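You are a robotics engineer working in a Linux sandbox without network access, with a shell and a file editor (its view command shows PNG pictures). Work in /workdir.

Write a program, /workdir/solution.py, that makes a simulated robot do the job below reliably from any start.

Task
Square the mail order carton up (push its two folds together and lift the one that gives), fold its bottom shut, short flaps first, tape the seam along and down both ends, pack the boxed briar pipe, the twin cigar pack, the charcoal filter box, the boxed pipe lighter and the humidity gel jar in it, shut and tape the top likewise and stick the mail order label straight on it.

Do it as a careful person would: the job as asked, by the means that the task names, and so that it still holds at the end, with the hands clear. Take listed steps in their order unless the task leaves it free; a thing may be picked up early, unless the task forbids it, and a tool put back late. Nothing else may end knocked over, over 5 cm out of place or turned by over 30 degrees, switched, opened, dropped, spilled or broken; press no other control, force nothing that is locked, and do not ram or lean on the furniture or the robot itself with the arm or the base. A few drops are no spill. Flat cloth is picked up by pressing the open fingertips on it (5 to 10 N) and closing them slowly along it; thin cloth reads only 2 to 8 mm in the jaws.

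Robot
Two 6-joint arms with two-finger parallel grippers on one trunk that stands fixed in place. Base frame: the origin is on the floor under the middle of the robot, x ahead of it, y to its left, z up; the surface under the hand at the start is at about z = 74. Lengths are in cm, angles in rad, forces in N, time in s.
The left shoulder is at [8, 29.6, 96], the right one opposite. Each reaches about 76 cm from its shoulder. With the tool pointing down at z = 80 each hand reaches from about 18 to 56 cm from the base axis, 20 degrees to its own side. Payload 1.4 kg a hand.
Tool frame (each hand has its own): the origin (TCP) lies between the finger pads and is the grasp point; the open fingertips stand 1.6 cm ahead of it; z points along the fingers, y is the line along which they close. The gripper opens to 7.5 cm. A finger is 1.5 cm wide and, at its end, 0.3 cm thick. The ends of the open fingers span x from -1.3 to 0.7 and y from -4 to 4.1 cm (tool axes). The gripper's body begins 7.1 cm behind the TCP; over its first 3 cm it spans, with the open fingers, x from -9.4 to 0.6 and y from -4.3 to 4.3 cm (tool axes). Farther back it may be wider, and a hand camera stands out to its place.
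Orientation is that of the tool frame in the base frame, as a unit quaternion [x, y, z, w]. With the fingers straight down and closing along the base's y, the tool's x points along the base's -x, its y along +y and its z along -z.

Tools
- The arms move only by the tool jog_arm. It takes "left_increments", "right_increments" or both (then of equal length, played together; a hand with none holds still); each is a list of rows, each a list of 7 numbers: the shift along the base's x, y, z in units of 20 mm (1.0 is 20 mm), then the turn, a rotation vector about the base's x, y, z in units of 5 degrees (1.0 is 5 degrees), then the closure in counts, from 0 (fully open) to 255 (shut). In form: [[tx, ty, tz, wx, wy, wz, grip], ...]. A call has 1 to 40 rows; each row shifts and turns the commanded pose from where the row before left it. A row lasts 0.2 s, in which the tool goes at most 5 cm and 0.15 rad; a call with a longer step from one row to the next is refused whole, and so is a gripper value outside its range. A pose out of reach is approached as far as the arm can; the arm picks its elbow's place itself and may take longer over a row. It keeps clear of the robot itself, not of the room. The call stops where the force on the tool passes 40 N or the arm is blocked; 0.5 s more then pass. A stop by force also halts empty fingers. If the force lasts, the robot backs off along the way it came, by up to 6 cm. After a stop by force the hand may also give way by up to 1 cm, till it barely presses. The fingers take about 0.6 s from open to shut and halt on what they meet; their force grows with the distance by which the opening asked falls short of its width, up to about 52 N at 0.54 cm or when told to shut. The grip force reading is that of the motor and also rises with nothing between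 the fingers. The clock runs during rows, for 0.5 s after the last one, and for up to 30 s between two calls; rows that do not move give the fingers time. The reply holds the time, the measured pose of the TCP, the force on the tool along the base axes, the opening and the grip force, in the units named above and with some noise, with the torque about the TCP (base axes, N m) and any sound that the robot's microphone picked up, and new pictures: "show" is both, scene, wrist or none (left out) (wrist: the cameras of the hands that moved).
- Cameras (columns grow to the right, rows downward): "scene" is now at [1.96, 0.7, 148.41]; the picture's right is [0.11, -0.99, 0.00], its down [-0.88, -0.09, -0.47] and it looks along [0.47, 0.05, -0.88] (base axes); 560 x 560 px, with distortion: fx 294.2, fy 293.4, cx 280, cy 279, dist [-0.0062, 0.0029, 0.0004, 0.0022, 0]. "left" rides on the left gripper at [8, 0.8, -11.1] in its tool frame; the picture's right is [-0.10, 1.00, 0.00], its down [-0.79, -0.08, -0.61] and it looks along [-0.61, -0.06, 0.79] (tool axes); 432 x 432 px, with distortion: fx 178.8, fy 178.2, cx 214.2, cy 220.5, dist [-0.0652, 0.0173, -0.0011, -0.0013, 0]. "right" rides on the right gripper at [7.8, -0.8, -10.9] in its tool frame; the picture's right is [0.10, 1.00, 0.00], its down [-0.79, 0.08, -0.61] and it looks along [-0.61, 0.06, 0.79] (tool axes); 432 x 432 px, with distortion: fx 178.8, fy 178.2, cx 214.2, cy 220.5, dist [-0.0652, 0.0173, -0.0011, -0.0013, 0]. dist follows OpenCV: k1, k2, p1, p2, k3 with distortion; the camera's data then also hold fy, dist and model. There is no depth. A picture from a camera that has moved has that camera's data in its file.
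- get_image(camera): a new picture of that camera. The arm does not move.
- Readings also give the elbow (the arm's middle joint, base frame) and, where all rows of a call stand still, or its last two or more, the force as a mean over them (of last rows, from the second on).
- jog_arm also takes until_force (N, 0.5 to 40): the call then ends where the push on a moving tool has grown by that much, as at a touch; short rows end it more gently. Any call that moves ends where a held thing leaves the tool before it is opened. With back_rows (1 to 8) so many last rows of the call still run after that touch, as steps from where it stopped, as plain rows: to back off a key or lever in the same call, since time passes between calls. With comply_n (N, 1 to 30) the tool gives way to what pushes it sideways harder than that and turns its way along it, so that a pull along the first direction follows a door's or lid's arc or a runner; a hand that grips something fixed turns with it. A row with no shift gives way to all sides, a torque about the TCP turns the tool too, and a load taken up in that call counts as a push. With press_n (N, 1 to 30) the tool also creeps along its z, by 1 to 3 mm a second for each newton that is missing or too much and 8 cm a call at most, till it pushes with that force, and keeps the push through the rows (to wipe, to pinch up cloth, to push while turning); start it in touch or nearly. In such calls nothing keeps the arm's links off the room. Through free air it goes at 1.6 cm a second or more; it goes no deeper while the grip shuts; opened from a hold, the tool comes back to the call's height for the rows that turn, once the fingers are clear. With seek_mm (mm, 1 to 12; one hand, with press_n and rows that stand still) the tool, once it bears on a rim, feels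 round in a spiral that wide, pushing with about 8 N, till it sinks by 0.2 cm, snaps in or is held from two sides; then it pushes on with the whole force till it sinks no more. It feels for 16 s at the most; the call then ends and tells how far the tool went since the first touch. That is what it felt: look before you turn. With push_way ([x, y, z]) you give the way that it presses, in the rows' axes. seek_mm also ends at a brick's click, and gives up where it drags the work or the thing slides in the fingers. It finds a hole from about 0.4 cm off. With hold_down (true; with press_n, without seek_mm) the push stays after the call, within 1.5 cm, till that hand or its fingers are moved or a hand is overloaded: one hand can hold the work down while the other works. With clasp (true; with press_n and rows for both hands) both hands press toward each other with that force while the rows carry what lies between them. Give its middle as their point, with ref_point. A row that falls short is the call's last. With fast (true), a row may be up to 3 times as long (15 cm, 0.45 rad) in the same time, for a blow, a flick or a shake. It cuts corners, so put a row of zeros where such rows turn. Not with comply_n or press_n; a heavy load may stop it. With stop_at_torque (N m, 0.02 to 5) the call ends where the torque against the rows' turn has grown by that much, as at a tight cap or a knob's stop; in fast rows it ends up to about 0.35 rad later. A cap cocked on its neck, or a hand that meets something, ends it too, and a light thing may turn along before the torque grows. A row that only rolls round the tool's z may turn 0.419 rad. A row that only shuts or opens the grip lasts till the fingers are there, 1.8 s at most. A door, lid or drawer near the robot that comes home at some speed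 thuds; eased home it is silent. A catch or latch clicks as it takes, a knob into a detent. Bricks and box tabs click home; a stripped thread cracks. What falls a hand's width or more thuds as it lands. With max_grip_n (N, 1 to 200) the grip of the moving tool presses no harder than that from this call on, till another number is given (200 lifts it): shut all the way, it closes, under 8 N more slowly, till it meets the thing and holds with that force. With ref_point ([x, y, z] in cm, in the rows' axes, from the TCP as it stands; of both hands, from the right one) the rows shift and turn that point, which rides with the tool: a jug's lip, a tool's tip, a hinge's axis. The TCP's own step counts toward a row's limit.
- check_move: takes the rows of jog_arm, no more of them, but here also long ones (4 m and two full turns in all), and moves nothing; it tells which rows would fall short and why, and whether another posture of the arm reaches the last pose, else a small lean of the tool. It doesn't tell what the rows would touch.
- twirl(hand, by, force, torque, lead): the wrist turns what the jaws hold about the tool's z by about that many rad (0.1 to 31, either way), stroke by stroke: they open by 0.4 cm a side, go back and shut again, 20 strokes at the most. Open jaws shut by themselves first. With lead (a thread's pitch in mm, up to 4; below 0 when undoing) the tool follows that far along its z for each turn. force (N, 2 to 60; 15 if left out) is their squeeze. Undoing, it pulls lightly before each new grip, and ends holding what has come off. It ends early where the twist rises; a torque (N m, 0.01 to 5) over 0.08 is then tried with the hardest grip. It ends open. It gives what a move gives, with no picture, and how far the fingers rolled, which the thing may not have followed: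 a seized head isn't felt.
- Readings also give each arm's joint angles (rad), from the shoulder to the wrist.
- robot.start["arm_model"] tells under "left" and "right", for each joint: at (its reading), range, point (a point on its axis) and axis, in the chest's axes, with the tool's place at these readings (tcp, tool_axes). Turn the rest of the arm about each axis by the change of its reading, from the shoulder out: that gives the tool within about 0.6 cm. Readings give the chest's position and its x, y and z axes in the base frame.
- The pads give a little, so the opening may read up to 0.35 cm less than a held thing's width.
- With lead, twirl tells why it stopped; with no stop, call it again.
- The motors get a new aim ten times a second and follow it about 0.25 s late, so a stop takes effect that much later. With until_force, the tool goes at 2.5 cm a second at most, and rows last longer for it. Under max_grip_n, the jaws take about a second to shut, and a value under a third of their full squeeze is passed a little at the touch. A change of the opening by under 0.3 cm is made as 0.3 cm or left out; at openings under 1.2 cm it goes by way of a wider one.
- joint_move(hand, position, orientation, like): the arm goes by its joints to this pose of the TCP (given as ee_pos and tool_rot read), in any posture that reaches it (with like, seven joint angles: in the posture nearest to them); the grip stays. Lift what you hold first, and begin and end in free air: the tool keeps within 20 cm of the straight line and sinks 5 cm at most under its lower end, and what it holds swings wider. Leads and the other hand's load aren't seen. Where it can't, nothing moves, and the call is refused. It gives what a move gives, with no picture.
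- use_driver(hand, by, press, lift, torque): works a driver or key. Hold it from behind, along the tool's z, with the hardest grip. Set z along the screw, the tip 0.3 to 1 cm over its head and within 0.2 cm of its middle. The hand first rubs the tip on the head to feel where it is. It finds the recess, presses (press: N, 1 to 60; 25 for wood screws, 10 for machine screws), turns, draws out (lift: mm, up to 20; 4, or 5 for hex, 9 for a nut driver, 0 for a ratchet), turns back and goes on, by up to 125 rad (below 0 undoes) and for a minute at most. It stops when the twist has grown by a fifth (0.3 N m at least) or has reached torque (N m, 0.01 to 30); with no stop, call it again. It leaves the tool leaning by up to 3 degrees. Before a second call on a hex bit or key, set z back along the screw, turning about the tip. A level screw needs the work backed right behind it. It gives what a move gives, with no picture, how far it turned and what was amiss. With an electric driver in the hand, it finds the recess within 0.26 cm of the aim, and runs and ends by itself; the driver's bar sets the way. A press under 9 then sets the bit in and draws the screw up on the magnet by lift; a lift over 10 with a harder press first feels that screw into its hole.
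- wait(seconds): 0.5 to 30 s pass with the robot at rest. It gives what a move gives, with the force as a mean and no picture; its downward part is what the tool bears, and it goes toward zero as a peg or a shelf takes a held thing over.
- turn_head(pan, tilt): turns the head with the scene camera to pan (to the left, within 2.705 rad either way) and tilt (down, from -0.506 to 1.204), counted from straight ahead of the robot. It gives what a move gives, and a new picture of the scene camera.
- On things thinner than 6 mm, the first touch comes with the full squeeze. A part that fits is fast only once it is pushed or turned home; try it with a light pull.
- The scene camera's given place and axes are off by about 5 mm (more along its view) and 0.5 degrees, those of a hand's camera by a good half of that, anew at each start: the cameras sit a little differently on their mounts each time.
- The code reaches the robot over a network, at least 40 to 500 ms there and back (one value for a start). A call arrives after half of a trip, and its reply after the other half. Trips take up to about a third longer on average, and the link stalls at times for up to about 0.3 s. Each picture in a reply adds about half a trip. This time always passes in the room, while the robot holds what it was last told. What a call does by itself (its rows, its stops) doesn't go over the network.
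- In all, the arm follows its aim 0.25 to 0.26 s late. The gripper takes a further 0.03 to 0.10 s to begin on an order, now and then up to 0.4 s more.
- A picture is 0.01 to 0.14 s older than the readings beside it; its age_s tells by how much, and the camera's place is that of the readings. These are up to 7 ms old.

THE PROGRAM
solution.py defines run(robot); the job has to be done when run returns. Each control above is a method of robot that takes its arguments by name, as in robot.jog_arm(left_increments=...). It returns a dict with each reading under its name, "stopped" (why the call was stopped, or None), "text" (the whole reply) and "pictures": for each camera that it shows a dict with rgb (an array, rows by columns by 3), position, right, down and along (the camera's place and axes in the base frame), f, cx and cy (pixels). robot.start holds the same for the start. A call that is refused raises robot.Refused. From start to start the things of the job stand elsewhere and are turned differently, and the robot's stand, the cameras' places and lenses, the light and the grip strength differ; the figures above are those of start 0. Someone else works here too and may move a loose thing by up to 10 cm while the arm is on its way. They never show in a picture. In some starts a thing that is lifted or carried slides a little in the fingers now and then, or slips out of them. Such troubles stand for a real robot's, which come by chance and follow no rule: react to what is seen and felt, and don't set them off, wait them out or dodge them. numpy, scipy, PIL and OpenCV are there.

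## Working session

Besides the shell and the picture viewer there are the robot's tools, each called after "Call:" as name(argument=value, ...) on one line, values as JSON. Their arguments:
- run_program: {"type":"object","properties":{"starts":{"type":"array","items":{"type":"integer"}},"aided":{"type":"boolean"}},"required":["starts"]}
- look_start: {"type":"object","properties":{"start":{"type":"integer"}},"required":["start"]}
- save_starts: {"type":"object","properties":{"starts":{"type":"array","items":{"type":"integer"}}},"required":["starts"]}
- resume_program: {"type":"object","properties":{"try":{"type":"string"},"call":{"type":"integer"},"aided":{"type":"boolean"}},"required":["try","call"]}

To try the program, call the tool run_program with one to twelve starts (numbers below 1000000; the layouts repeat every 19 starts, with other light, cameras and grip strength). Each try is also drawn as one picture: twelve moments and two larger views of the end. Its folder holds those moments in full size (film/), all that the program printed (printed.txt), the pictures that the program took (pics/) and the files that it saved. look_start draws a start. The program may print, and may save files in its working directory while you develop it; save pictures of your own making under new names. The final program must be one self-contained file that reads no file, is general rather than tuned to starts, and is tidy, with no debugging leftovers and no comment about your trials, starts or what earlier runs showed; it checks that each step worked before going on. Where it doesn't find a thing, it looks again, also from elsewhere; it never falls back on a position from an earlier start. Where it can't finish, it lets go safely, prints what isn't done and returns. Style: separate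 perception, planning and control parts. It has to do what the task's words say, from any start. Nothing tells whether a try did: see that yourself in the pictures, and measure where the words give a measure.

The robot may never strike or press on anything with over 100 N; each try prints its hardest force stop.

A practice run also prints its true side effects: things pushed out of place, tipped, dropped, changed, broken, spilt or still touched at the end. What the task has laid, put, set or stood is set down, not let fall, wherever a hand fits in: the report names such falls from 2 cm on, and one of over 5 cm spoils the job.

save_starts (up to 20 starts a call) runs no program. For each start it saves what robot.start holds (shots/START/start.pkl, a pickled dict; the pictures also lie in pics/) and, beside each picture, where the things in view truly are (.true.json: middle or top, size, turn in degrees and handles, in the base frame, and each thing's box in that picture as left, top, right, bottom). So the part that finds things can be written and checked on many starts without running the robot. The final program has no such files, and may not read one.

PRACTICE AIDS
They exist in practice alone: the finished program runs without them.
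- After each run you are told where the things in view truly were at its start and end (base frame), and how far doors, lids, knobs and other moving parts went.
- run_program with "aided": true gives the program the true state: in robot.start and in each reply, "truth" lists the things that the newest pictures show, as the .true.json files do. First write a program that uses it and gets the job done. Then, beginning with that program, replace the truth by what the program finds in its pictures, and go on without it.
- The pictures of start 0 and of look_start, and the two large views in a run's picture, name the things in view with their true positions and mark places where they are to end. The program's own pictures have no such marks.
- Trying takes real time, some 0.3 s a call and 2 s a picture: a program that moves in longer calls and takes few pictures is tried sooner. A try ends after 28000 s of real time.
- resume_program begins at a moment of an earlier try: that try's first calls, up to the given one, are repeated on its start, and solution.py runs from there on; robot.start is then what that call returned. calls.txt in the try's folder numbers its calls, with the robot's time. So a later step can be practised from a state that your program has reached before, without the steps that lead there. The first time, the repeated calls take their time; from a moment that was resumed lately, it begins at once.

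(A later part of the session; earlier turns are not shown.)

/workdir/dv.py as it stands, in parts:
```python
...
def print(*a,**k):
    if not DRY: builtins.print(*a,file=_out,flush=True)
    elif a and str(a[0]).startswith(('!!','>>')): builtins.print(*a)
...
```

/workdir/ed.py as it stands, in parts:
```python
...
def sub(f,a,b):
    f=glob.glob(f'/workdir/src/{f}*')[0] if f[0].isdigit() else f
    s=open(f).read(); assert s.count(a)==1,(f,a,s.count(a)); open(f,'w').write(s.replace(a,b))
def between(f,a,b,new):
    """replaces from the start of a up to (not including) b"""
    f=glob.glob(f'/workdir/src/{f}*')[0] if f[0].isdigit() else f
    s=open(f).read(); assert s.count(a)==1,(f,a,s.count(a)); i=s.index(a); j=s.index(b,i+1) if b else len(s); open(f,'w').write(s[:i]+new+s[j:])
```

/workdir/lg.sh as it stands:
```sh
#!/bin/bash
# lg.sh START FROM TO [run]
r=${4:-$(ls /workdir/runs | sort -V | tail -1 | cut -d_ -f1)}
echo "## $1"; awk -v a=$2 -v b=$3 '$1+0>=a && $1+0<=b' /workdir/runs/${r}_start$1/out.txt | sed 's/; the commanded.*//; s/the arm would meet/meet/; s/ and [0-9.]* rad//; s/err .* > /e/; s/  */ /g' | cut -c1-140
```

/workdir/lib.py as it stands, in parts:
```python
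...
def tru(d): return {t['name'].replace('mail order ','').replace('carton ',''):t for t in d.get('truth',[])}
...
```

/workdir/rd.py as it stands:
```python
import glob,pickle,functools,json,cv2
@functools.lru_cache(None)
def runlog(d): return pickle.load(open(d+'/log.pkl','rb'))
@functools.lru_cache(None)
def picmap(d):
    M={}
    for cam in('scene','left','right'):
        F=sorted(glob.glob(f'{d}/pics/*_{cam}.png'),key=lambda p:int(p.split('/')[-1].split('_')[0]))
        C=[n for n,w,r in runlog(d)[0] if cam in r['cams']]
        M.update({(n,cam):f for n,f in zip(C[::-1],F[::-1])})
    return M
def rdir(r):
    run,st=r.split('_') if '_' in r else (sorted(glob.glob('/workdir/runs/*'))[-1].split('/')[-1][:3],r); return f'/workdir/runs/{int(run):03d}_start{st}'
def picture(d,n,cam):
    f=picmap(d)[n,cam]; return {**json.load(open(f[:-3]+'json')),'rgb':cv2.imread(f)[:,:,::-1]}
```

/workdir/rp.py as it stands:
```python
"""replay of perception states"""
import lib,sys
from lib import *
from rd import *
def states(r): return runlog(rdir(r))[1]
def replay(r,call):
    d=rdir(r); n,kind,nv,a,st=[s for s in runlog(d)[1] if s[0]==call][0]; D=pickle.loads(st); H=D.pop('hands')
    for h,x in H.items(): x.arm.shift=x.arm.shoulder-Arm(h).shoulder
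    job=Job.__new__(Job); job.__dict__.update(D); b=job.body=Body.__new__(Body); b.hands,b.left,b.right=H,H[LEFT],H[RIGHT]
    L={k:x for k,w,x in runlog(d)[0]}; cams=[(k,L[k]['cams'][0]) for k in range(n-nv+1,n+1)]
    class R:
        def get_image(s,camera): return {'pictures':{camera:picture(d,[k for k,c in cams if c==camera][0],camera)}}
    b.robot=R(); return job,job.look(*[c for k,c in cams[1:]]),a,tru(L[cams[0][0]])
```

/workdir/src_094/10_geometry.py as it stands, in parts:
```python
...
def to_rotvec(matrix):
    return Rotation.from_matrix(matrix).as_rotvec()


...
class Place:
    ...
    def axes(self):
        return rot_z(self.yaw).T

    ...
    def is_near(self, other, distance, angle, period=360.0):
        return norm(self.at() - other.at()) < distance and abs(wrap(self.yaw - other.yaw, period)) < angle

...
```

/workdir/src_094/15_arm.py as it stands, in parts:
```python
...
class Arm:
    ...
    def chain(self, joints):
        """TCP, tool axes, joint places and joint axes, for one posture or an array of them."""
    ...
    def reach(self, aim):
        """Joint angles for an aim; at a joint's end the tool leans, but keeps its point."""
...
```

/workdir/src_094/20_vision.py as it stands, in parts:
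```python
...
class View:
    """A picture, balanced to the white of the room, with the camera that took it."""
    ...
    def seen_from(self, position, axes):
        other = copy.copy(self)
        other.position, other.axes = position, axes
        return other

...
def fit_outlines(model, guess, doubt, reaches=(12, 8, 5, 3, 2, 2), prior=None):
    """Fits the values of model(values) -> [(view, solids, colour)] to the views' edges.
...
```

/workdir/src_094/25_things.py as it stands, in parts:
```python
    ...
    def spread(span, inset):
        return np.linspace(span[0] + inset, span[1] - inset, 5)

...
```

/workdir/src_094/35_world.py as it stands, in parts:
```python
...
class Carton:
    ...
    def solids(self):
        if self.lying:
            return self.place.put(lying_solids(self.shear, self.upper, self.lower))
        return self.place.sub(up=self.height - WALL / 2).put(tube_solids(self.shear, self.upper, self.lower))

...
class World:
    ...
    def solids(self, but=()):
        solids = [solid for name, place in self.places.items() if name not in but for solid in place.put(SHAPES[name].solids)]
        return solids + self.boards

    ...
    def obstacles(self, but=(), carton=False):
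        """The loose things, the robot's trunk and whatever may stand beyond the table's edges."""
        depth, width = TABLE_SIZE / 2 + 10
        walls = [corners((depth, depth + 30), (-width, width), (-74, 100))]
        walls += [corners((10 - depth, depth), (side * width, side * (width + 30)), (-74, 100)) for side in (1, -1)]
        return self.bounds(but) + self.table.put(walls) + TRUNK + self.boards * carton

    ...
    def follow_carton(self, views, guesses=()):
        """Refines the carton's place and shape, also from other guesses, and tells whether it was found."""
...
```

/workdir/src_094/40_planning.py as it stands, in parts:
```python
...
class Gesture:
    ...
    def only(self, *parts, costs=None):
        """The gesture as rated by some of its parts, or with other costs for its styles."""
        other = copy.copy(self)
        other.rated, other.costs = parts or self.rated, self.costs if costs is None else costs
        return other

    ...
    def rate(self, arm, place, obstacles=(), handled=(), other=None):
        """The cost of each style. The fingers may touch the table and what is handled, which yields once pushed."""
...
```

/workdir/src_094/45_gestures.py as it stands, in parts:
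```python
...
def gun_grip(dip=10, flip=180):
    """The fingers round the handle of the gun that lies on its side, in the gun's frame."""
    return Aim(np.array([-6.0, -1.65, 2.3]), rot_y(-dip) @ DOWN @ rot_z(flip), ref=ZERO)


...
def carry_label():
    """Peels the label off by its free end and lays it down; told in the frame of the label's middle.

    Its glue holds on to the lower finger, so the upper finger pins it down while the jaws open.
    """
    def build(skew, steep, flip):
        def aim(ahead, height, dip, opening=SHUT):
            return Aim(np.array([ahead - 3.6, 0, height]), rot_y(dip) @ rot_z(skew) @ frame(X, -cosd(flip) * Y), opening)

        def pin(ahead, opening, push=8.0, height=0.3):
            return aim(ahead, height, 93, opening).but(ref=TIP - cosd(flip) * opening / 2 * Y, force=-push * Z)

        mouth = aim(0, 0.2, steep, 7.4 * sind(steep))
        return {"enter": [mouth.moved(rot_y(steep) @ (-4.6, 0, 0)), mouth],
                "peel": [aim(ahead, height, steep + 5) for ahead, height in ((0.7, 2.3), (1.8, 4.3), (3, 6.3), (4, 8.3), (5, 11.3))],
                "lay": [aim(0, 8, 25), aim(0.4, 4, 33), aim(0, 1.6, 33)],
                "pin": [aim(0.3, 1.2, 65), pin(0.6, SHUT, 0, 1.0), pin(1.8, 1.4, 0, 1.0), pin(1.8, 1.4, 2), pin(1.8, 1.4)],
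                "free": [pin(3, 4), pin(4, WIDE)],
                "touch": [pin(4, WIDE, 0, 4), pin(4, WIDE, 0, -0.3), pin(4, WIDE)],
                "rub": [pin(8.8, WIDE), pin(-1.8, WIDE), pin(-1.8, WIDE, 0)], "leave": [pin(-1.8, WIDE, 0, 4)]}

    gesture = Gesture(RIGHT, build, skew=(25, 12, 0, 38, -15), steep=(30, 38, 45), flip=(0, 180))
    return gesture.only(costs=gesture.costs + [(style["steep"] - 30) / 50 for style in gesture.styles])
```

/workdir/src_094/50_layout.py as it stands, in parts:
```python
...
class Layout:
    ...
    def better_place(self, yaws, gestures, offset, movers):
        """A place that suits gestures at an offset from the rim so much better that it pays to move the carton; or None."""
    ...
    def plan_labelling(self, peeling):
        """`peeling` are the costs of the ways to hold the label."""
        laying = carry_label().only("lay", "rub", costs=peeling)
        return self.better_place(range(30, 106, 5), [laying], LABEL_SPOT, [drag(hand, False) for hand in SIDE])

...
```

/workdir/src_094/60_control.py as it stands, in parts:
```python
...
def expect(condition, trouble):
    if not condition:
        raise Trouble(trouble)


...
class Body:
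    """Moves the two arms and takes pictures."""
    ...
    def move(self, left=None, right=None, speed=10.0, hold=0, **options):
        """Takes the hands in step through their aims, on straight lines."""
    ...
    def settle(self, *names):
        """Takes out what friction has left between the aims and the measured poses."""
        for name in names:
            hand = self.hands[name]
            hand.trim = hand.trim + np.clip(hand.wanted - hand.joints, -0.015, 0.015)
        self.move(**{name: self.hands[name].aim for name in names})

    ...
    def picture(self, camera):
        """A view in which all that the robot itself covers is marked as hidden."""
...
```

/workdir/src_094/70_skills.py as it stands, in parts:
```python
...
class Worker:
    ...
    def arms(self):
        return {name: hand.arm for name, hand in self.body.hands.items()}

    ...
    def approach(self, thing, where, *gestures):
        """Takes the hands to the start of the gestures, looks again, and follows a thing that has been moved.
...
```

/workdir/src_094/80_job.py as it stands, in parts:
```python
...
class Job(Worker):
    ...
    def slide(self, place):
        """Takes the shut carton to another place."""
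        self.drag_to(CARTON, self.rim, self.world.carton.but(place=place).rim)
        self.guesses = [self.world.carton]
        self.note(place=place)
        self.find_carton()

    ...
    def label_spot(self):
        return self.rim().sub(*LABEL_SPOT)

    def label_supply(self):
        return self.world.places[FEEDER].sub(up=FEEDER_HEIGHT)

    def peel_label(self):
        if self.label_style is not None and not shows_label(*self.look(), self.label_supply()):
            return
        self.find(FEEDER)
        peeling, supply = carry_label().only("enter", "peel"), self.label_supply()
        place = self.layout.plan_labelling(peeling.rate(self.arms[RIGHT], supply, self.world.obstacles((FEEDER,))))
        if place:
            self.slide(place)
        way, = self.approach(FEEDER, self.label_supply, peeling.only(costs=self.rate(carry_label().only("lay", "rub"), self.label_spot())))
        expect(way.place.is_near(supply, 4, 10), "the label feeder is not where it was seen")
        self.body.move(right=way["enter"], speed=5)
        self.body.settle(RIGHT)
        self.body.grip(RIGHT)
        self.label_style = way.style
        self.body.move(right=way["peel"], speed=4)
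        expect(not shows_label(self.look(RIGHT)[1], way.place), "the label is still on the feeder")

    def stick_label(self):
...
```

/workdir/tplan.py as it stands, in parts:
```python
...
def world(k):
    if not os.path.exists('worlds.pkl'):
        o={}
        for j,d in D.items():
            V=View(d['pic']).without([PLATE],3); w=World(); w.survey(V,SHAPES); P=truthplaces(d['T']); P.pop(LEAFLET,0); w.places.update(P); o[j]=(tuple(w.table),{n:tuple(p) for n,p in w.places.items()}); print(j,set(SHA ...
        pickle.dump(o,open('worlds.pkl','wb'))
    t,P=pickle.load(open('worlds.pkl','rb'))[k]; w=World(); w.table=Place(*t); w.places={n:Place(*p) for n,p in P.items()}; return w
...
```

```bash
cd /workdir && export OMP_NUM_THREADS=1; ./lg.sh 240 448 462 094 | cut -c1-110; ./lg.sh 241 345 368 094 | cut -c1-110; grep layout runs/094_start241/out.txt; python3 tr.py 094 | cut -c1-200; cat > t.py <<'E'
from rp import *
for n,w,x in runlog(rdir('094_240'))[0]:
    if 453<n<462:
        T=tru(x); l=T.get('label',{})
        print(n,w,np.round(x['right_force'],0),np.round(x['right_ee_pos'],1),x['right_grip_width'],x['right_grip_force'],x.get('heard'),l.get('centre'),l.get('tilt'))
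E
python3 t.py
```

```text
## 240
449 SEE 1 (40.7,-21.0,37.8) s91 [90 90 89 90] e(-0.1,0.0,0.0)0.2
450 ===== 13 stick the label on
451 plan peel_label400 r 1.4 0 45 0
454 CONFIRM label feeder 1 (44.3,-47.7,-9.5) lab(-0.1,-0.1,0.5)
455 peel_label402 R(0.0,-0.1,-0.2) 
456 peel_label403 
457 peel_label404 R(0.4,-0.3,1.0)w0.01 stopped in row 1 (right hand): the force on the tool passed its limit a
457 PRINT Trouble: stopped in row 1 (right hand): the force on the tool passed its limit at 48 N (the readings
458 attempt36/let_go232 
459 attempt36/back_off243 R(-0.2,0.3,-0.8) 
461 attempt36/park112 R(-0.3,-0.1,0.3) 
462 attempt36/park112 
## 241
345 push_flap195 L(-0.7,0.1,-0.7) R(-0.2,-0.3,1.0) nt59 ft83 
346 push_flap201 L(-0.8,0.1,-0.5) R(-0.2,-0.1,0.1) ft42 
348 bring_to_t255 L(-0.6,0.0,-0.4) nt42 
349 glide179 L(-0.3,-0.3,-0.0) nt39 
350 bring_to_t257/release216 L(-0.1,-0.1,-0.2)w3.07 nt32 
351 bring_to_t257/release217 L(-0.0,-0.2,-0.3) 
353 SEE 1 (45.2,-16.6,46.0) s91 [32 86 41 86] e(-0.1,0.1,0.0)0.2
353 ===== 12 tape the top
354 plan fetch_gun275 r 0.0 10
357 CONFIRM tape gun 1 (45.8,-44.5,37.3) tap(-0.1,-0.1,0.3)
358 fetch_gun275/pick155 R(-0.3,-0.3,0.0) 
359 fetch_gun275/pick156 R(-0.1,-0.1,-0.1) 
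360 fetch_gun275/pick158 R(-0.1,-0.1,-0.1)w2.17 
361 fetch_gun275/pick164 R(-0.3,0.1,-0.3) 
361 plan hold_shut283 l 0.1 28 10
363 SEE 1 (45.1,-16.6,45.9) s92 [33 86 41 86] e(-0.2,0.0,0.0)0.2
364 hold_shut284 L(-0.1,-0.1,0.6) 
365 hold_shut286 L(1.9,-0.4,1.6) nt42 
366 hold_shut288 L(0.8,-0.5,0.4) nt52 ft52 
367 hold_shut286 L(0.2,0.5,-1.7) nt82 ft79 
368 hold_shut286 L(0.2,-0.2,-0.6) nt90 ft85 
35 layout (46.0,8.0,-5.0) (36.0,-4.0,5.0) (36.0,-4.0,15.0) (42.0,-4.0,58.0) (40.0,0.0,30.0) (34.0,4.0,5.0) (40.0,-14.0,5.0) (44.0,-16.0,46.0)
094_240 |206 0.1/0 -0.5/-0r -0.5/0r -0.2/1rr -0.4/1rrr 0.1/-0r -0.7/-5r -0.8/-7
      |425 0.3/1 0.6/2rSr -0.1/1r -0.1/1rr -0.0/1rrr 0.3/-1r 0.2/-1rSr -0.6/-2
094_241 |155 0.3/-1 -0.3/-1r 0.1/-0rr 0.2/-0rr 0.3/-1rrr 1.1/-2r 0.7/-2r -0.0/-4
      |373 1.6/3 1.6/4
094_242 |168 1.4/3 1.4/4r 1.3/3r 1.3/4rr 1.3/3rrr 2.2/3 1.6/2 1.5/0
      |213 0.5/0 -0.3/0r -0.4/0r 0.4/0rr 0.1/-0rrr 1.3/-0rr 0.9/-1r -0.1/-3
      |434 1.5/1 1.3/1rSr -0.5/-2 1.3/1r 1.2/1rr 0.4/0rrr 0.9/-1r 0.6/-1rSr -0.3/-3
094_243 |218 -0.2/0 -0.2/1r -0.4/0r -0.2/1rr -0.5/0rrr -0.0/-1r -0.2/-1r -1.0/-2
      |452 -0.1/0 -0.3/0rSr -2.3/-3 -0.4/0r -0.2/0rr -0.7/-1rrr 0.1/-2r -0.5/-3rSr -0.8/-3
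094_244 |252 0.4/0 0.2/1r -0.3/0r -0.0/0r 0.0/1rrr 0.3/-2r 0.0/-2r 0.1/-1
      |501 1.0/4 1.2/4rSr 0.9/3r 1.2/4rr 1.2/4rrr 1.3/1rr 1.0/1rSr 0.8/1
094_245 |286 0.2/1 -0.1/2r 0.0/2r 0.3/2rr -0.0/1rrr 0.8/1r 0.1/-1r -0.5/-2
      |548 0.2/1 0.1/1rSr -1.9/-3r 0.3/1r 0.1/1rr -0.1/0rrr 0.4/-1r -0.3/-2rSr -0.4/-2
094_246 |228 0.0/0 -0.2/1r -0.5/-0r -0.2/0rr -0.1/0rrr 0.6/-1rr 0.3/-3r -0.1/-4
      |449 0.2/0 0.4/1rSr 0.1/1r 0.3/1rr -0.0/0rrr 0.5/-1r -0.0/-2rSr -0.7/-3
094_247 |222 0.3/2 0.3/3r 0.2/3r 0.2/2rr -0.1/2rrr 0.5/0r 0.4/1r -0.6/-2
      |445 0.4/2 0.8/3rSr 0.4/1r 0.3/1rr 0.2/1rrr 0.6/-0rr 0.6/0rSr -0.2/-2
094_248 |200 -0.1/-0 0.0/0r 0.1/1r 0.2/0rr -0.1/-1rrr 0.9/-0r 0.7/-1r -0.2/-2
      |435 0.2/1 0.5/1rSr -0.2/-0r 0.0/0rr -0.2/-0rrr 0.1/-2r -0.2/-2rSr -0.4/-3
094_249 |227 0.8/2 1.0/2r 1.0/2r 1.2/3rr 1.3/2rrr 1.8/1r 1.4/0 0.8/-2
      |272 0.6/-1 0.1/-0r -0.3/-1r 0.5/-0rr 0.3/-1rrr 1.1/-2r 0.8/-2r 0.1/-2
      |494 0.3/-1 0.4/0rSr 0.4/-0r 0.4/-0rr 0.3/-1rrr 0.6/-2r 0.1/-3rSr 0.0/-2
094_250 |167 0.3/0 0.2/0r 0.3/0r 0.3/1rr -0.4/0rrr 0.3/-1r 0.2/-1r -0.1/-2
      |391 0.8/-1 0.9/-0rSr 1.0/0r 0.7/0rr 0.1/-1rrr 0.9/-2r 0.4/-2rSr -0.4/-3
094_251 |202 0.4/-0 0.2/0r -0.2/-0r 0.0/-0rr 0.4/-0rrr 1.0/-1r 0.6/-2r -0.1/-3
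      |449 -0.1/-0 0.2/1rSr -0.1/-0r 0.1/0rr 0.3/0rrr 0.8/-2r 0.8/-1rSr 0.1/-3Traceback (most recent call last):
  File "/workdir/t.py", line 5, in <module>
    print(n,w,np.round(x['right_force'],0),np.round(x['right_ee_pos'],1),x['right_grip_width'],x['right_grip_force'],x.get('heard'),l.get('centre'),l.get('tilt'))
                       ~^^^^^^^^^^^^^^^
KeyError: 'right_force'
```

```bash
cd /workdir && export OMP_NUM_THREADS=1; ./lg.sh 245 574 600 094 | cut -c1-90; cat > t.py <<'E'
from rp import *
for n,w,x in runlog(rdir('094_245'))[0]:
    T=tru(x); l=T.get('label',{})
    if 584<n<612 and l: print(n,w,l.get('centre'),l.get('yaw'),l.get('tilt'),T.get('carton',{}).get('yaw'))
E
python3 t.py; A=""; for s in 242 243 244 245 246 247 248 249; do A="$A 094_$s:$(grep -A1 'plan stick' runs/094_start$s/out.txt | grep SEE | head -1 | cut -d' ' -f1)"; done; python3 m.py 220,200,380,360 2 4 $A
```

```text
## 245
574 SEE 1 (48.0,-6.7,62.7) s91 [90 90 89 90] e(-0.0,0.1,0.0)0.1
575 ===== 13 stick the label on
576 plan slide264 l 0.2 4 9 0 -40
577 plan slide264 r 0.2 -4 6 20 -40
579 SEE 1 (48.0,-6.7,62.8) s91 [90 90 89 90] e(-0.1,0.1,0.0)0.2
580 slide264/drag_to197 L(1.6,2.8,0.0) R(-0.5,-0.6,-0.3) 
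581 slide264/drag_to198 L(0.3,0.2,-0.6) R(0.1,-0.2,0.0) 
584 SEE 1 (45.0,-9.4,78.6) s92 [89 90 89 90] e(-0.1,-0.0,0.0)0.1
584 plan peel_label400 r 5.2 12 38 180
587 CONFIRM label feeder 1 (20.4,-59.6,-29.9) lab(0.0,-0.4,2.1)
588 peel_label402 R(0.0,0.2,-0.0) 
589 peel_label403 R(0.1,0.1,-0.1) 
590 peel_label404 R(0.1,0.1,-0.0)w0.74 
591 peel_label406 R(0.0,0.0,-0.3)w0.02 
594 plan stick_labe416 r 1.1 12 38 180
596 SEE 1 (45.0,-8.8,79.2) s92 [89 90 89 90] e(-0.1,0.2,0.0)0.3
597 stick_labe417 R(-0.1,0.1,-0.3) 
598 stick_labe418 
599 stick_labe420 R(0.3,0.4,0.4) 
600 stick_labe420 R(0.6,0.5,0.6) 
585 peel_label400/go100 [20.4, -59.2, 81.5] -122.0 0 -11.0
586 peel_label400/look37 [20.4, -59.2, 81.5] -122.0 0 -11.0
587 peel_label400/sight32 [20.4, -59.2, 81.5] -122.0 0 -11.0
588 peel_label402 [20.4, -59.2, 81.5] -122.0 0 -11.0
589 peel_label403 [20.4, -59.2, 81.5] -122.0 0 -11.0
590 peel_label404 [19.7, -58.8, 84.0] -122.0 42 -11.0
591 peel_label406 [23.2, -61.2, 89.7] -123.0 53 -11.0
592 peel_label407/look37 [23.2, -61.1, 89.7] -123.0 53 -11.0
593 peel_label407/sight32 [23.2, -61.1, 89.7] -123.0 53 -11.0
594 stick_labe412/look37 [23.2, -61.1, 89.7] -123.0 53 -11.0
595 stick_labe416/go100 [44.2, -6.3, 89.7] -105.0 39 -11.0
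596 stick_labe416/look37 [44.2, -6.3, 89.7] -105.0 39 -11.0
597 stick_labe417 [45.1, -5.7, 85.8] -102.0 6 -11.0
598 stick_labe418 [45.1, -5.7, 85.8] -102.0 6 -11.0
599 stick_labe420 [45.9, -4.8, 86.3] -93.0 2 -10.0
600 stick_labe420 [46.8, -4.7, 86.4] -93.0 0 -11.0
601 stick_labe420 [46.3, -4.6, 86.4] -93.0 0 -10.0
602 stick_labe420 [46.3, -4.6, 86.4] -93.0 0 -10.0
603 stick_labe420 [46.3, -4.6, 86.4] -93.0 0 -10.0
604 stick_labe421 [44.7, -4.6, 84.7] -93.0 0 -10.0
605 stick_labe422 [44.5, -4.2, 84.6] -93.0 0 -10.0
606 stick_labe423/go100 [44.5, -4.2, 84.6] -93.0 0 -10.0
607 stick_labe423/look37 [44.5, -4.2, 84.6] -93.0 0 -10.0
608 check_labe426/look37 [44.5, -4.2, 84.6] -93.0 0 -10.0
609 return_gun430/look37 [44.5, -4.2, 84.6] -93.0 0 -10.0
610 return_gun430/find52 [44.5, -4.2, 84.6] -93.0 0 -10.0
611 return_gun430/find54 [44.5, -4.2, 84.6] -93.0 0 -10.0
(640, 1280, 3)
```

View /workdir/v/a.png

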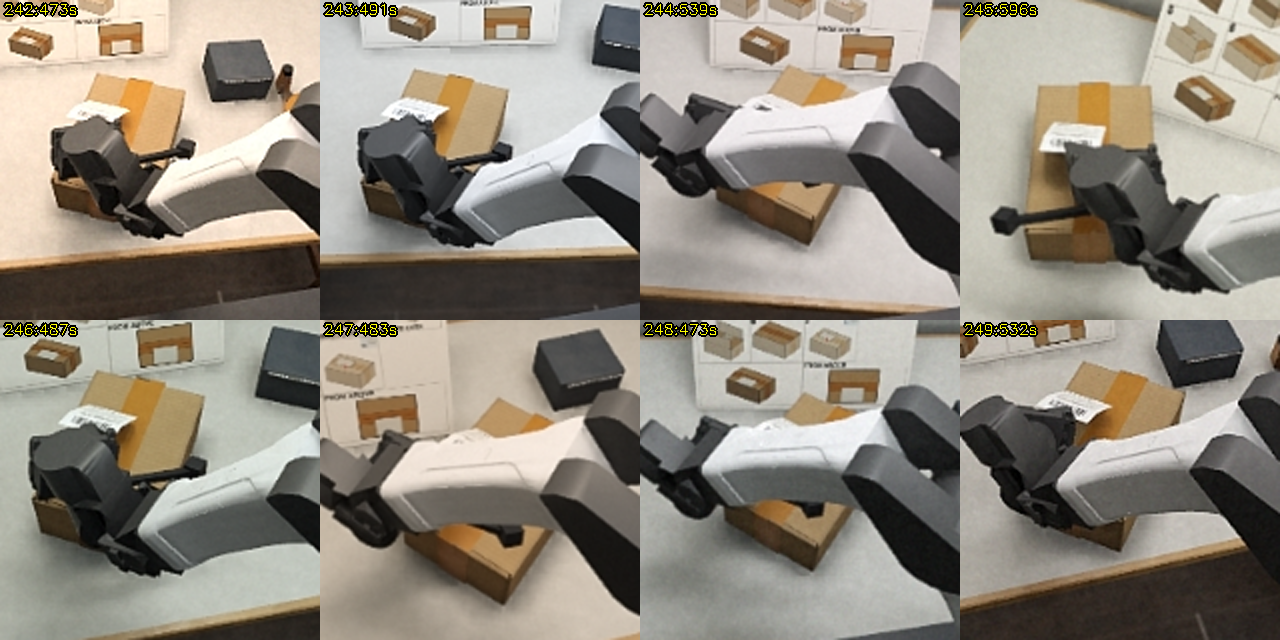

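```bash
cd /workdir && export OMP_NUM_THREADS=1; cat > t.py <<'E'
from rp import *
for r,c in (('094_245',596),):
    job,views,a,T=replay(r,c); job.world.follow_carton(views); g=carry_label(); A=job.arms[RIGHT]
    st=[k for k,s in enumerate(g.styles) if tuple(s.values())==(12,38,180)][0]
    for place,parts in ((job.label_supply(),('enter','peel')),(job.label_spot(),('lay','pin','free','rub'))):
      way=g.way(st,place)
      for part in parts:
        for aim in way[part]:
            j=A.reach(aim); tcp,ax,_,_=A.chain(j); print(part,j.round(2),np.round(tcp-aim.tcp,1),np.degrees(to_rotvec(ax@aim.axes.T)).round(1))
    c=g.only('enter','peel').rate(A,job.label_supply(),job.world.obstacles((FEEDER,)))
    print([(tuple(g.styles[k].values()),round(c[k],1)) for k in np.argsort(c)[:8]])
for r in ('094_245','086_36','072_17','094_242','094_244','094_247'):
    print(r,[(tru(x)['label']['yaw']-tru(x)['carton']['yaw']+90,tru(x)['label']['tilt']) for n,w,x in runlog(rdir(r))[0] if w.startswith('stick') and '/' not in w and 'label' in tru(x) and 'carton' in tru(x)][:5])
print(A.low,A.high)
E
python3 t.py
```

```text
enter [-1.87  0.33  2.31  0.55  0.65  0.1 ] [-0. -0. -0.] [-0.  0. -0.]
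enter [-1.74  0.43  2.34  0.26  0.65  0.31] [ 0.  0. -0.] [-0.  0. -0.]
peel [-1.69  0.33  2.29  0.38  0.74  0.37] [0. 0. 0.] [-0.  0.  0.]
peel [-1.65  0.28  2.26  0.43  0.74  0.42] [0. 0. 0.] [-0.  0. -0.]
peel [-1.62  0.24  2.22  0.48  0.75  0.48] [0. 0. 0.] [0. 0. 0.]
peel [-1.59  0.2   2.17  0.53  0.76  0.52] [ 0. -0.  0.] [-0.  0. -0.]
peel [-1.56  0.15  2.09  0.63  0.76  0.56] [ 0. -0.  0.] [-0.  0. -0.]
lay [ 0.83  0.1   2.54 -0.49  2.28  2.06] [-0.  0.  0.] [0. 0. 0.]
lay [ 0.78  0.19  2.51 -0.46  2.15  2.1 ] [-0. -0. -0.] [-0.8 -0.8  1.8]
lay [ 0.79  0.28  2.55 -0.59  2.15  2.1 ] [-0. -0. -0.] [-0.9 -0.9  2.1]
pin [0.57 0.27 2.12 0.27 1.64 2.1 ] [ 0.  -0.1 -0. ] [-0.4 -0.2  9.3]
pin [0.44 0.57 1.6  0.92 1.33 2.1 ] [ 0.1 -0.1 -0. ] [1.9 0.9 6.3]
pin [0.43 0.58 1.58 0.93 1.33 2.1 ] [ 0.1 -0.1  0. ] [1.7 0.8 5.9]
pin [0.43 0.59 1.59 0.91 1.33 2.1 ] [ 0.1 -0.1  0. ] [1.7 0.8 5.9]
pin [0.43 0.59 1.59 0.91 1.33 2.1 ] [ 0.1 -0.1  0. ] [1.8 0.8 6.1]
free [0.43 0.58 1.6  0.91 1.33 2.09] [ 0.  -0.3  0. ] [1.8 0.8 6.1]
free [0.43 0.56 1.63 0.9  1.33 2.09] [ 0.  -0.5  0.1] [1.9 0.9 6.5]
rub [0.38 0.69 1.41 0.99 1.34 2.09] [-0.  -0.3  0. ] [1.  0.4 3.6]
rub [0.5  0.42 1.85 0.82 1.3  2.09] [ 0.1 -0.8  0.1] [ 3.3  1.8 10.5]
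rub [0.5  0.42 1.85 0.82 1.3  2.1 ] [ 0.1 -0.8  0.1] [ 3.2  1.7 10.2]
[((12, 38, 180), np.float64(0.3)), ((12, 45, 180), np.float64(0.4)), ((25, 45, 180), np.float64(0.6)), ((25, 38, 180), np.float64(0.7)), ((0, 45, 180), np.float64(0.8)), ((25, 30, 180), np.float64(1.0)), ((0, 38, 180), np.float64(1.5)), ((38, 38, 180), np.float64(1.7))]
094_245 [(-1.0, 6), (-1.0, 6), (7.0, 2), (8.0, 0), (7.0, 0)]
086_36 [(-1.0, 7), (-1.0, 7), (0.0, 0), (-1.0, 0), (0.0, 0)]
072_17 [(-1.0, 5), (-1.0, 8), (5.0, 2), (4.0, 0), (4.0, 0)]
094_242 [(-1.0, 8), (-1.0, 7), (-1.0, 1), (-1.0, 0), (-1.0, 0)]
094_244 [(0.0, 13), (0.0, 12), (0.0, 5), (0.0, 0), (0.0, 0)]
094_247 [(0.0, 8), (0.0, 5), (1.0, 0), (1.0, 0), (1.0, 0)]
[-2.56 -1.5   0.42 -1.5   0.18 -1.98] [2.99 2.03 2.9  1.54 2.93 2.1 ]
```

```bash
cd /workdir && export OMP_NUM_THREADS=1; cat > e.py <<'E'
from ed import *
between('80','        peeling, supply = carry_label()','        self.body.move(right=way["peel"]','''        peeling, supply = carry_label().only("enter", "peel"), self.label_supply()
        for _ in range(4):
            place = self.layout.plan_labelling(peeling.rate(self.arms[RIGHT], supply, self.world.obstacles((FEEDER,))))
            if place is None:
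                break
            self.slide(place)
        way, = self.approach(FEEDER, self.label_supply, peeling.only(costs=self.rate(lay_label(), self.label_spot())))
        expect(way.place.is_near(supply, 4, 10), "the label feeder is not where it was seen")
        self.body.move(right=way["enter"], speed=5)
        self.body.settle(RIGHT)
        self.label_style = way.style
        self.body.move(right=way["close"], hold=4)
''')
sub('45','''                "peel": [aim(ahead''','''                "close": [mouth.but(opening=opening) for opening in np.arange(0, mouth.opening, 0.4)[::-1]],
                "peel": [aim(ahead''')
sub('45','''    return gesture.only(costs=gesture.costs + [(style["steep"] - 30) / 50 for style in gesture.styles])
''','''    return gesture.only(costs=gesture.costs + [(style["steep"] - 30) / 50 for style in gesture.styles])


def lay_label(costs=None):
    return carry_label().only("lay", "pin", "rub", costs=costs)
''')
sub('50','''        laying = carry_label().only("lay", "rub", costs=peeling)
        return self.better_place(range(30, 106, 5), [laying],''','''        return self.better_place(range(30, 106, 5), [lay_label(peeling)],''')
E
python3 e.py; sed -n 196,219p src/45_gestures.py; grep -n "^ROLLER\|^GUN_" src/*.py; sed -n 1,45p src/30_calibration.py; ls runs/094_start24[012]/ck{4,12,13}_*
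cat > hk.py <<'E'
import lib
def hook(job,P):
    g=lib.Body.grip; hs=lib.Job.hold_shut; rt=lib.Job.roll_tape
    def grip(s,*a,**k):
        r=g(s,*a,**k); s.picture('right'); return r
    def hold(s): s.body.picture('right'); return hs(s)
    def roll(s,*a): s.body.picture('right'); return rt(s,*a)
    lib.Body.grip=grip; lib.Job.hold_shut=hold; lib.Job.roll_tape=roll
E
./mk.sh "last=12,resume=('094_start241',12),show=(),hook=__import__('hk').hook"
```

```text
@functools.lru_cache(maxsize=None)
def steady_carton():
    """Shut fingertips press the closed carton onto the table, so that it stands the tape gun's push."""
    def build(lean, slew, tilt, left):
        aim = Aim(np.array([np.interp(left, (0.5, 4), (3.5, 6.3)), left, 0.6]), pressing_axes(tilt, lean, slew))
        aside = aim.but(point=np.array([7, left, 3.6]))
        return {"enter": [aside], "press": [aim.moved(1.5 * Z), aim, aim.but(force=-20 * Z)], "leave": [aim, aside]}

    return Gesture(LEFT, build, lean=(10, 20, 0, 30), slew=(0, 15, 30), tilt=(34, 25, 42), left=(0.5, -2, 6))


def gun_grip(dip=10, flip=180):
    """The fingers round the handle of the gun that lies on its side, in the gun's frame."""
    return Aim(np.array([-6.0, -1.65, 2.3]), rot_y(-dip) @ DOWN @ rot_z(flip), ref=ZERO)


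@functools.lru_cache(maxsize=None)
def take_gun(for_taping):
    def build(dip):
        grip = gun_grip(dip, 180 * for_taping).but(opening=6.5)
        return {"enter": [grip.moved(7 * Z), grip]}

    return Gesture(RIGHT, build, dip=(10,) if for_taping else (30, 20, 40, 8, -8))

src/45_gestures.py:7:ROLLER = np.array([14.15, -5.1, 2.9])
src/45_gestures.py:8:GUN_CENTRE, GUN_WEIGHT = np.array([2.7, 0.2, 2.9]), 4.0
# ======================================================================================
# Perception: calibration of the cameras and arms
# ======================================================================================

HEAD_DOUBT = (0.5, 0.5, 0.9, 0.5, 0.5, 0.5)
JOINT_DOUBT, SHIFT_DOUBT, MOUNT_DOUBT = (0.2, 0.25, 0.25, 2.5, 2.5, 2.5), (0.1,) * 3, (0.25, 0.25, 0.4, 0.28, 0.28, 0.28)
ARM_DOUBT = JOINT_DOUBT + SHIFT_DOUBT + MOUNT_DOUBT


def corrected(view, errors):
    """The view with its camera shifted and turned, both in the camera's own axes."""
    return view.seen_from(view.position + view.axes @ errors[:3], view.axes @ from_rotvec(np.radians(errors[3:])))


@functools.lru_cache(maxsize=None)
def middle_postures(hand):
    arm = Arm(hand)
    joints, _ = arm.posture(arm.shoulder + rot_z(np.array([-30, 0, 30])) @ (36, 0, -11), np.array([DOWN] * 3))
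    return joints, arm.chain(joints)[0].mean(0)


def calibrated_arm(hand, errors):
    """The readings are right on average in the middle of the arm's range; the wrist is off."""
    offsets = np.radians(errors[:6] + 0.31 * errors[4] * np.eye(6)[0])
    joints, middle = middle_postures(hand)
    return Arm(hand, offsets, middle - Arm(hand).chain(joints + offsets)[0].mean(0) + errors[6:9])


@dataclass
class Sight:
    """A picture of a hand's camera, with the joint readings that go with it."""
    hand: str
    view: View
    joints: np.ndarray

    def corrected(self, errors):
        arm = calibrated_arm(self.hand, errors)
        read_tcp, read_axes, _, _ = Arm(self.hand).chain(self.joints)
        tcp, axes, _, _ = arm.chain(self.joints + arm.offsets)
        change = axes @ read_axes.T
        view = self.view.seen_from(tcp + change @ (self.view.position - read_tcp), change @ self.view.axes)
        return corrected(view, errors[9:])


def calibrate(scene, sights, places):
runs/094_start240/ck12_405.pkl
runs/094_start240/ck13_450.pkl
runs/094_start240/ck4_185.pkl
runs/094_start241/ck12_353.pkl
runs/094_start241/ck4_134.pkl
runs/094_start242/ck12_415.pkl
runs/094_start242/ck13_460.pkl
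runs/094_start242/ck4_133.pkl
```

Call:
resume_program(try="094_start241", call=353, aided=true)

```text
start 241: the program ran to its end; ended at 1108 s after 102 calls; force stops 0; side effects: none; picture: runs/095_start241/film.png
truly, at the start (base frame, cm): mail order carton middle [42.6, 4.1, 74.2], turned -101.0 degrees; boxed briar pipe middle [51.7, 35.2, 75.9], turned -85.0 degrees; mail order carton inside top [38.3, 5.0, 82.8], turned -101.0 degrees; twin cigar pack middle [43.8, 31.0, 75.3], turned -93.0 degrees; charcoal filter box middle [35.2, 28.3, 75.7], turned -115.0 degrees; boxed pipe lighter middle [30.2, 41.8, 75.4], turned 45.0 degrees; humidity gel jar middle [25.6, 32.8, 75.9], turned -81.0 degrees; mail order label middle [68.4, -28.1, 81.5], turned -104.0 degrees; mail order carton back bottom flap middle [30.1, -10.7, 75.2], turned to 0.0 degrees (shut 90.0, open 0.0); mail order carton front bottom flap middle [33.4, 6.0, 74.2], turned to 0.0 degrees (shut 90.0, open 0.0); mail order carton left bottom flap middle [34.6, 9.8, 74.9], turned to 0.0 degrees (shut 90.0, open 0.0); mail order carton back wall middle [39.3, -12.5, 75.2], turned to 178.0 degrees (shut 90.0, open 0.0); mail order carton left wall middle [43.4, 8.0, 74.9], turned to 2.0 degrees (shut 90.0, open 0.0); mail order carton back top flap middle [48.4, -14.4, 75.2], turned to 0.0 degrees (shut 90.0, open 0.0); mail order carton front top flap middle [51.8, 2.2, 74.2], turned to 0.0 degrees (shut 90.0, open 0.0); mail order carton left top flap middle [52.3, 6.2, 74.9], turned to 0.0 degrees (shut 90.0, open 0.0)
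truly, at the end (base frame, cm): mail order carton middle [48.9, -10.9, 79.2], turned -44.0 degrees; boxed briar pipe middle [43.0, -21.9, 76.6], turned 133.0 degrees; mail order carton inside top [42.9, -17.1, 74.8], turned -44.0 degrees; twin cigar pack middle [47.3, -17.5, 76.0], turned -44.0 degrees; charcoal filter box middle [45.7, -16.3, 79.0], turned -45.0 degrees; boxed pipe lighter middle [41.7, -20.5, 79.8], turned -45.0 degrees; humidity gel jar middle [50.8, -21.2, 79.3], turned -59.0 degrees; mail order label middle [68.4, -28.1, 81.5], turned -104.0 degrees; mail order carton back top flap middle [40.1, -20.5, 84.3], turned to 90.2 degrees (shut 90.0, open 0.0); mail order carton back wall middle [37.0, -23.6, 79.2], turned to 91.4 degrees (shut 90.0, open 0.0); red tape gun middle [47.2, -44.0, 76.9], turned 38.0 degrees
truly, parts that move: mail order carton back bottom flap turns from 90 (shut) to 0 (open) degrees: 0 at the start, -6.3 to 90.3 on the way, 90 at the end; mail order carton front bottom flap turns from 90 (shut) to 0 (open) degrees: 0 at the start, -0.2 to 90.3 on the way, 90 at the end; mail order carton left bottom flap turns from 90 (shut) to 0 (open) degrees: 0 at the start, 0 to 132.9 on the way, 89.7 at the end; mail order carton back wall turns from 90 (shut) to 0 (open) degrees: 178 at the start, 69 to 178 on the way, 91.4 at the end; mail order carton left wall turns from 90 (shut) to 0 (open) degrees: 2 at the start, 2 to 111 on the way, 88.6 at the end; mail order carton back top flap turns from 90 (shut) to 0 (open) degrees: 0 at the start, -1.5 to 90.3 on the way, 90.2 at the end; mail order carton front top flap turns from 90 (shut) to 0 (open) degrees: 0 at the start, -2.4 to 89.8 on the way, 89.8 at the end; mail order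 carton left top flap turns from 90 (shut) to 0 (open) degrees: 0 at the start, -1.3 to 115 on the way, 89.9 at the end
```

```bash
cd /workdir && python3 tr.py 095; python3 m.py - 0.9 4 095_241:358-400r
```

```text
095_241 |376 1.3/4 0.9/3rSr 1.0/3r 1.1/3rr 1.0/2rrr 1.7/1r 1.5/2SrSr 0.4/-1
      |427 -0.0/-0 0.4/1rSr 0.4/1r 0.6/1rr 0.5/0rrr 0.6/-2rr 0.4/-2rSr -0.1/-3
(778, 1556, 3)
```

View /workdir/v/a.png

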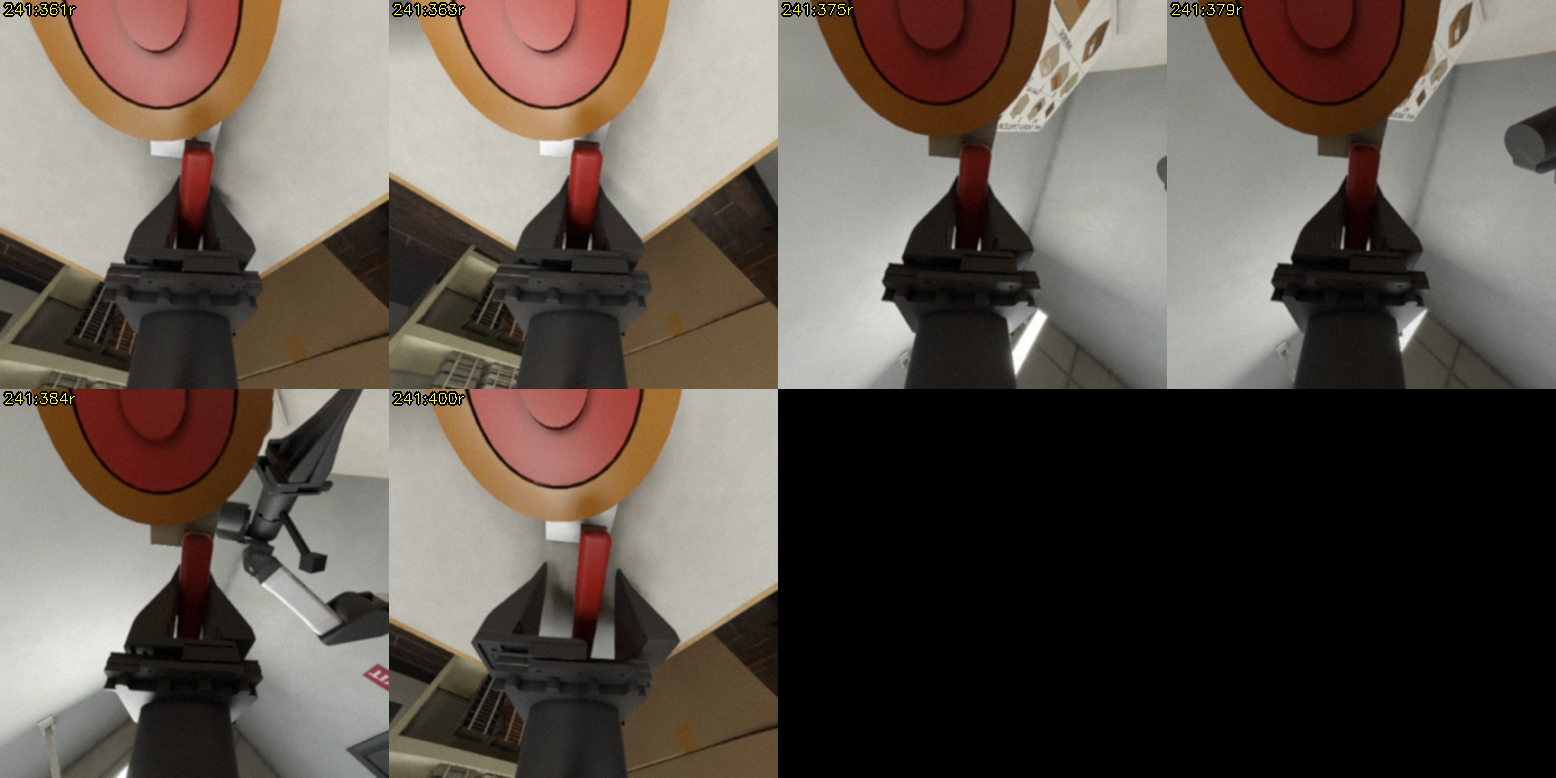

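```bash
cd /workdir && export OMP_NUM_THREADS=1; diff -rq src src_094; cat > troll.py <<'E'
from rp import *
def depth(pic,x):
    view=View(pic); grip=gun_grip()
    tcp,ax=np.array(x['right_ee_pos']),Rotation.from_quat(x['right_tool_rot']).as_matrix()
    change=grip.axes@ax.T
    view=view.seen_from(grip.tcp+change@(view.position-tcp),change@view.axes)
    return fit_outlines(lambda s:[(view,[SHAPES[GUN].solids[0]+s],'gun')],ZERO,(1,1,1),(24,16,10,6,4,3,2)),view
for r in sys.argv[1:]:
    d=rdir(r); last=None
    for n,w,x in runlog(d)[0]:
        if 'right_ee_pos' in x: last=x
        if 'right' in x['cams'] and last and 1.8<last['right_grip_width']<2.6:
            f,v=depth(picture(d,n,'right'),last); g=tru(x).get('red tape gun')
            print(r,n,w[:20],f.values.round(2),round(f.support,2),f.spread.round(2),v.position.round(2))
E
python3 troll.py 095_241; sed -n 15,60p src/15_arm.py
```

```text
Files src/45_gestures.py and src_094/45_gestures.py differ
Files src/50_layout.py and src_094/50_layout.py differ
Files src/80_job.py and src_094/80_job.py differ
095_241 361 fetch_gun275/pick158 [ 0.19  0.01 -0.04] 0.68 [0.03 0.02 0.04] [-0.1  -0.96 14.7 ]
095_241 363 tape331 [ 0.19  0.06 -0.13] 0.68 [0.03 0.02 0.04] [-0.1  -0.9  14.68]
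095_241 375 tape333 [ 0.33  0.13 -0.69] 0.72 [0.03 0.02 0.05] [-0.13 -0.93 14.71]
095_241 379 tape336 [ 0.33  0.15 -0.62] 0.72 [0.03 0.02 0.05] [-0.12 -0.89 14.7 ]
095_241 384 tape340 [ 0.35  0.13 -0.6 ] 0.64 [0.03 0.02 0.06] [-0.1  -0.92 14.69]
095_241 413 fetch_gun275/pick158 [ 0.08  0.05 -0.07] 0.76 [0.03 0.02 0.04] [-0.11 -0.93 14.66]
095_241 415 tape331 [ 0.13  0.07 -0.08] 0.64 [0.03 0.02 0.05] [-0.07 -0.93 14.69]
095_241 426 tape333 [ 0.1   0.07 -0.1 ] 0.84 [0.02 0.02 0.04] [-0.13 -0.95 14.71]
095_241 430 tape336 [ 0.15  0.13 -0.14] 0.8 [0.03 0.02 0.04] [-0.09 -0.93 14.68]
095_241 435 tape340 [ 0.12  0.13 -0.11] 0.72 [0.03 0.02 0.04] [-0.12 -0.93 14.7 ]
class Aim:
    """The tool point `ref` is at `point` and pushes there with `force` and `moment`."""
    point: np.ndarray
    axes: np.ndarray
    opening: float = SHUT
    force: np.ndarray = field(default_factory=ZERO.copy)
    ref: np.ndarray = field(default_factory=TIP.copy)
    moment: np.ndarray = field(default_factory=ZERO.copy)

    @property
    def tcp(self):
        return self.point - self.axes @ self.ref

    def but(self, **changes):
        return replace(self, **changes)

    def moved(self, shift):
        return self.but(point=self.point + shift)

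    def backed(self, distance):
        return self.moved(-distance * self.axes[:, 2])

    def put(self, place):
        """The aim in the base frame, if it is told in that of a place."""
        rotation = rot_z(place.yaw)
        return self.but(point=place.at(*self.point), axes=rotation @ self.axes,
                        force=rotation @ self.force, moment=rotation @ self.moment)

    def relaxed(self):
        return self.but(force=ZERO, moment=ZERO)

    def about(self, ref):
        """The same aim, told for another tool point."""
        shift = self.axes @ np.subtract(ref, self.ref)
        return self.but(point=self.point + shift, ref=ref, moment=self.moment - np.cross(shift / 100, self.force))

    def time_to(self, other, speed):
        turned = np.degrees(norm(to_rotvec(other.axes @ self.axes.T)))
        return max(norm(self.about(other.ref).point - other.point) / speed, turned / 33, norm(other.force - self.force) / 20)

    def toward(self, other, part):
        start = self.about(other.ref)

        def blend(name):
            return getattr(start, name) * (1 - part) + getattr(other, name) * part
```

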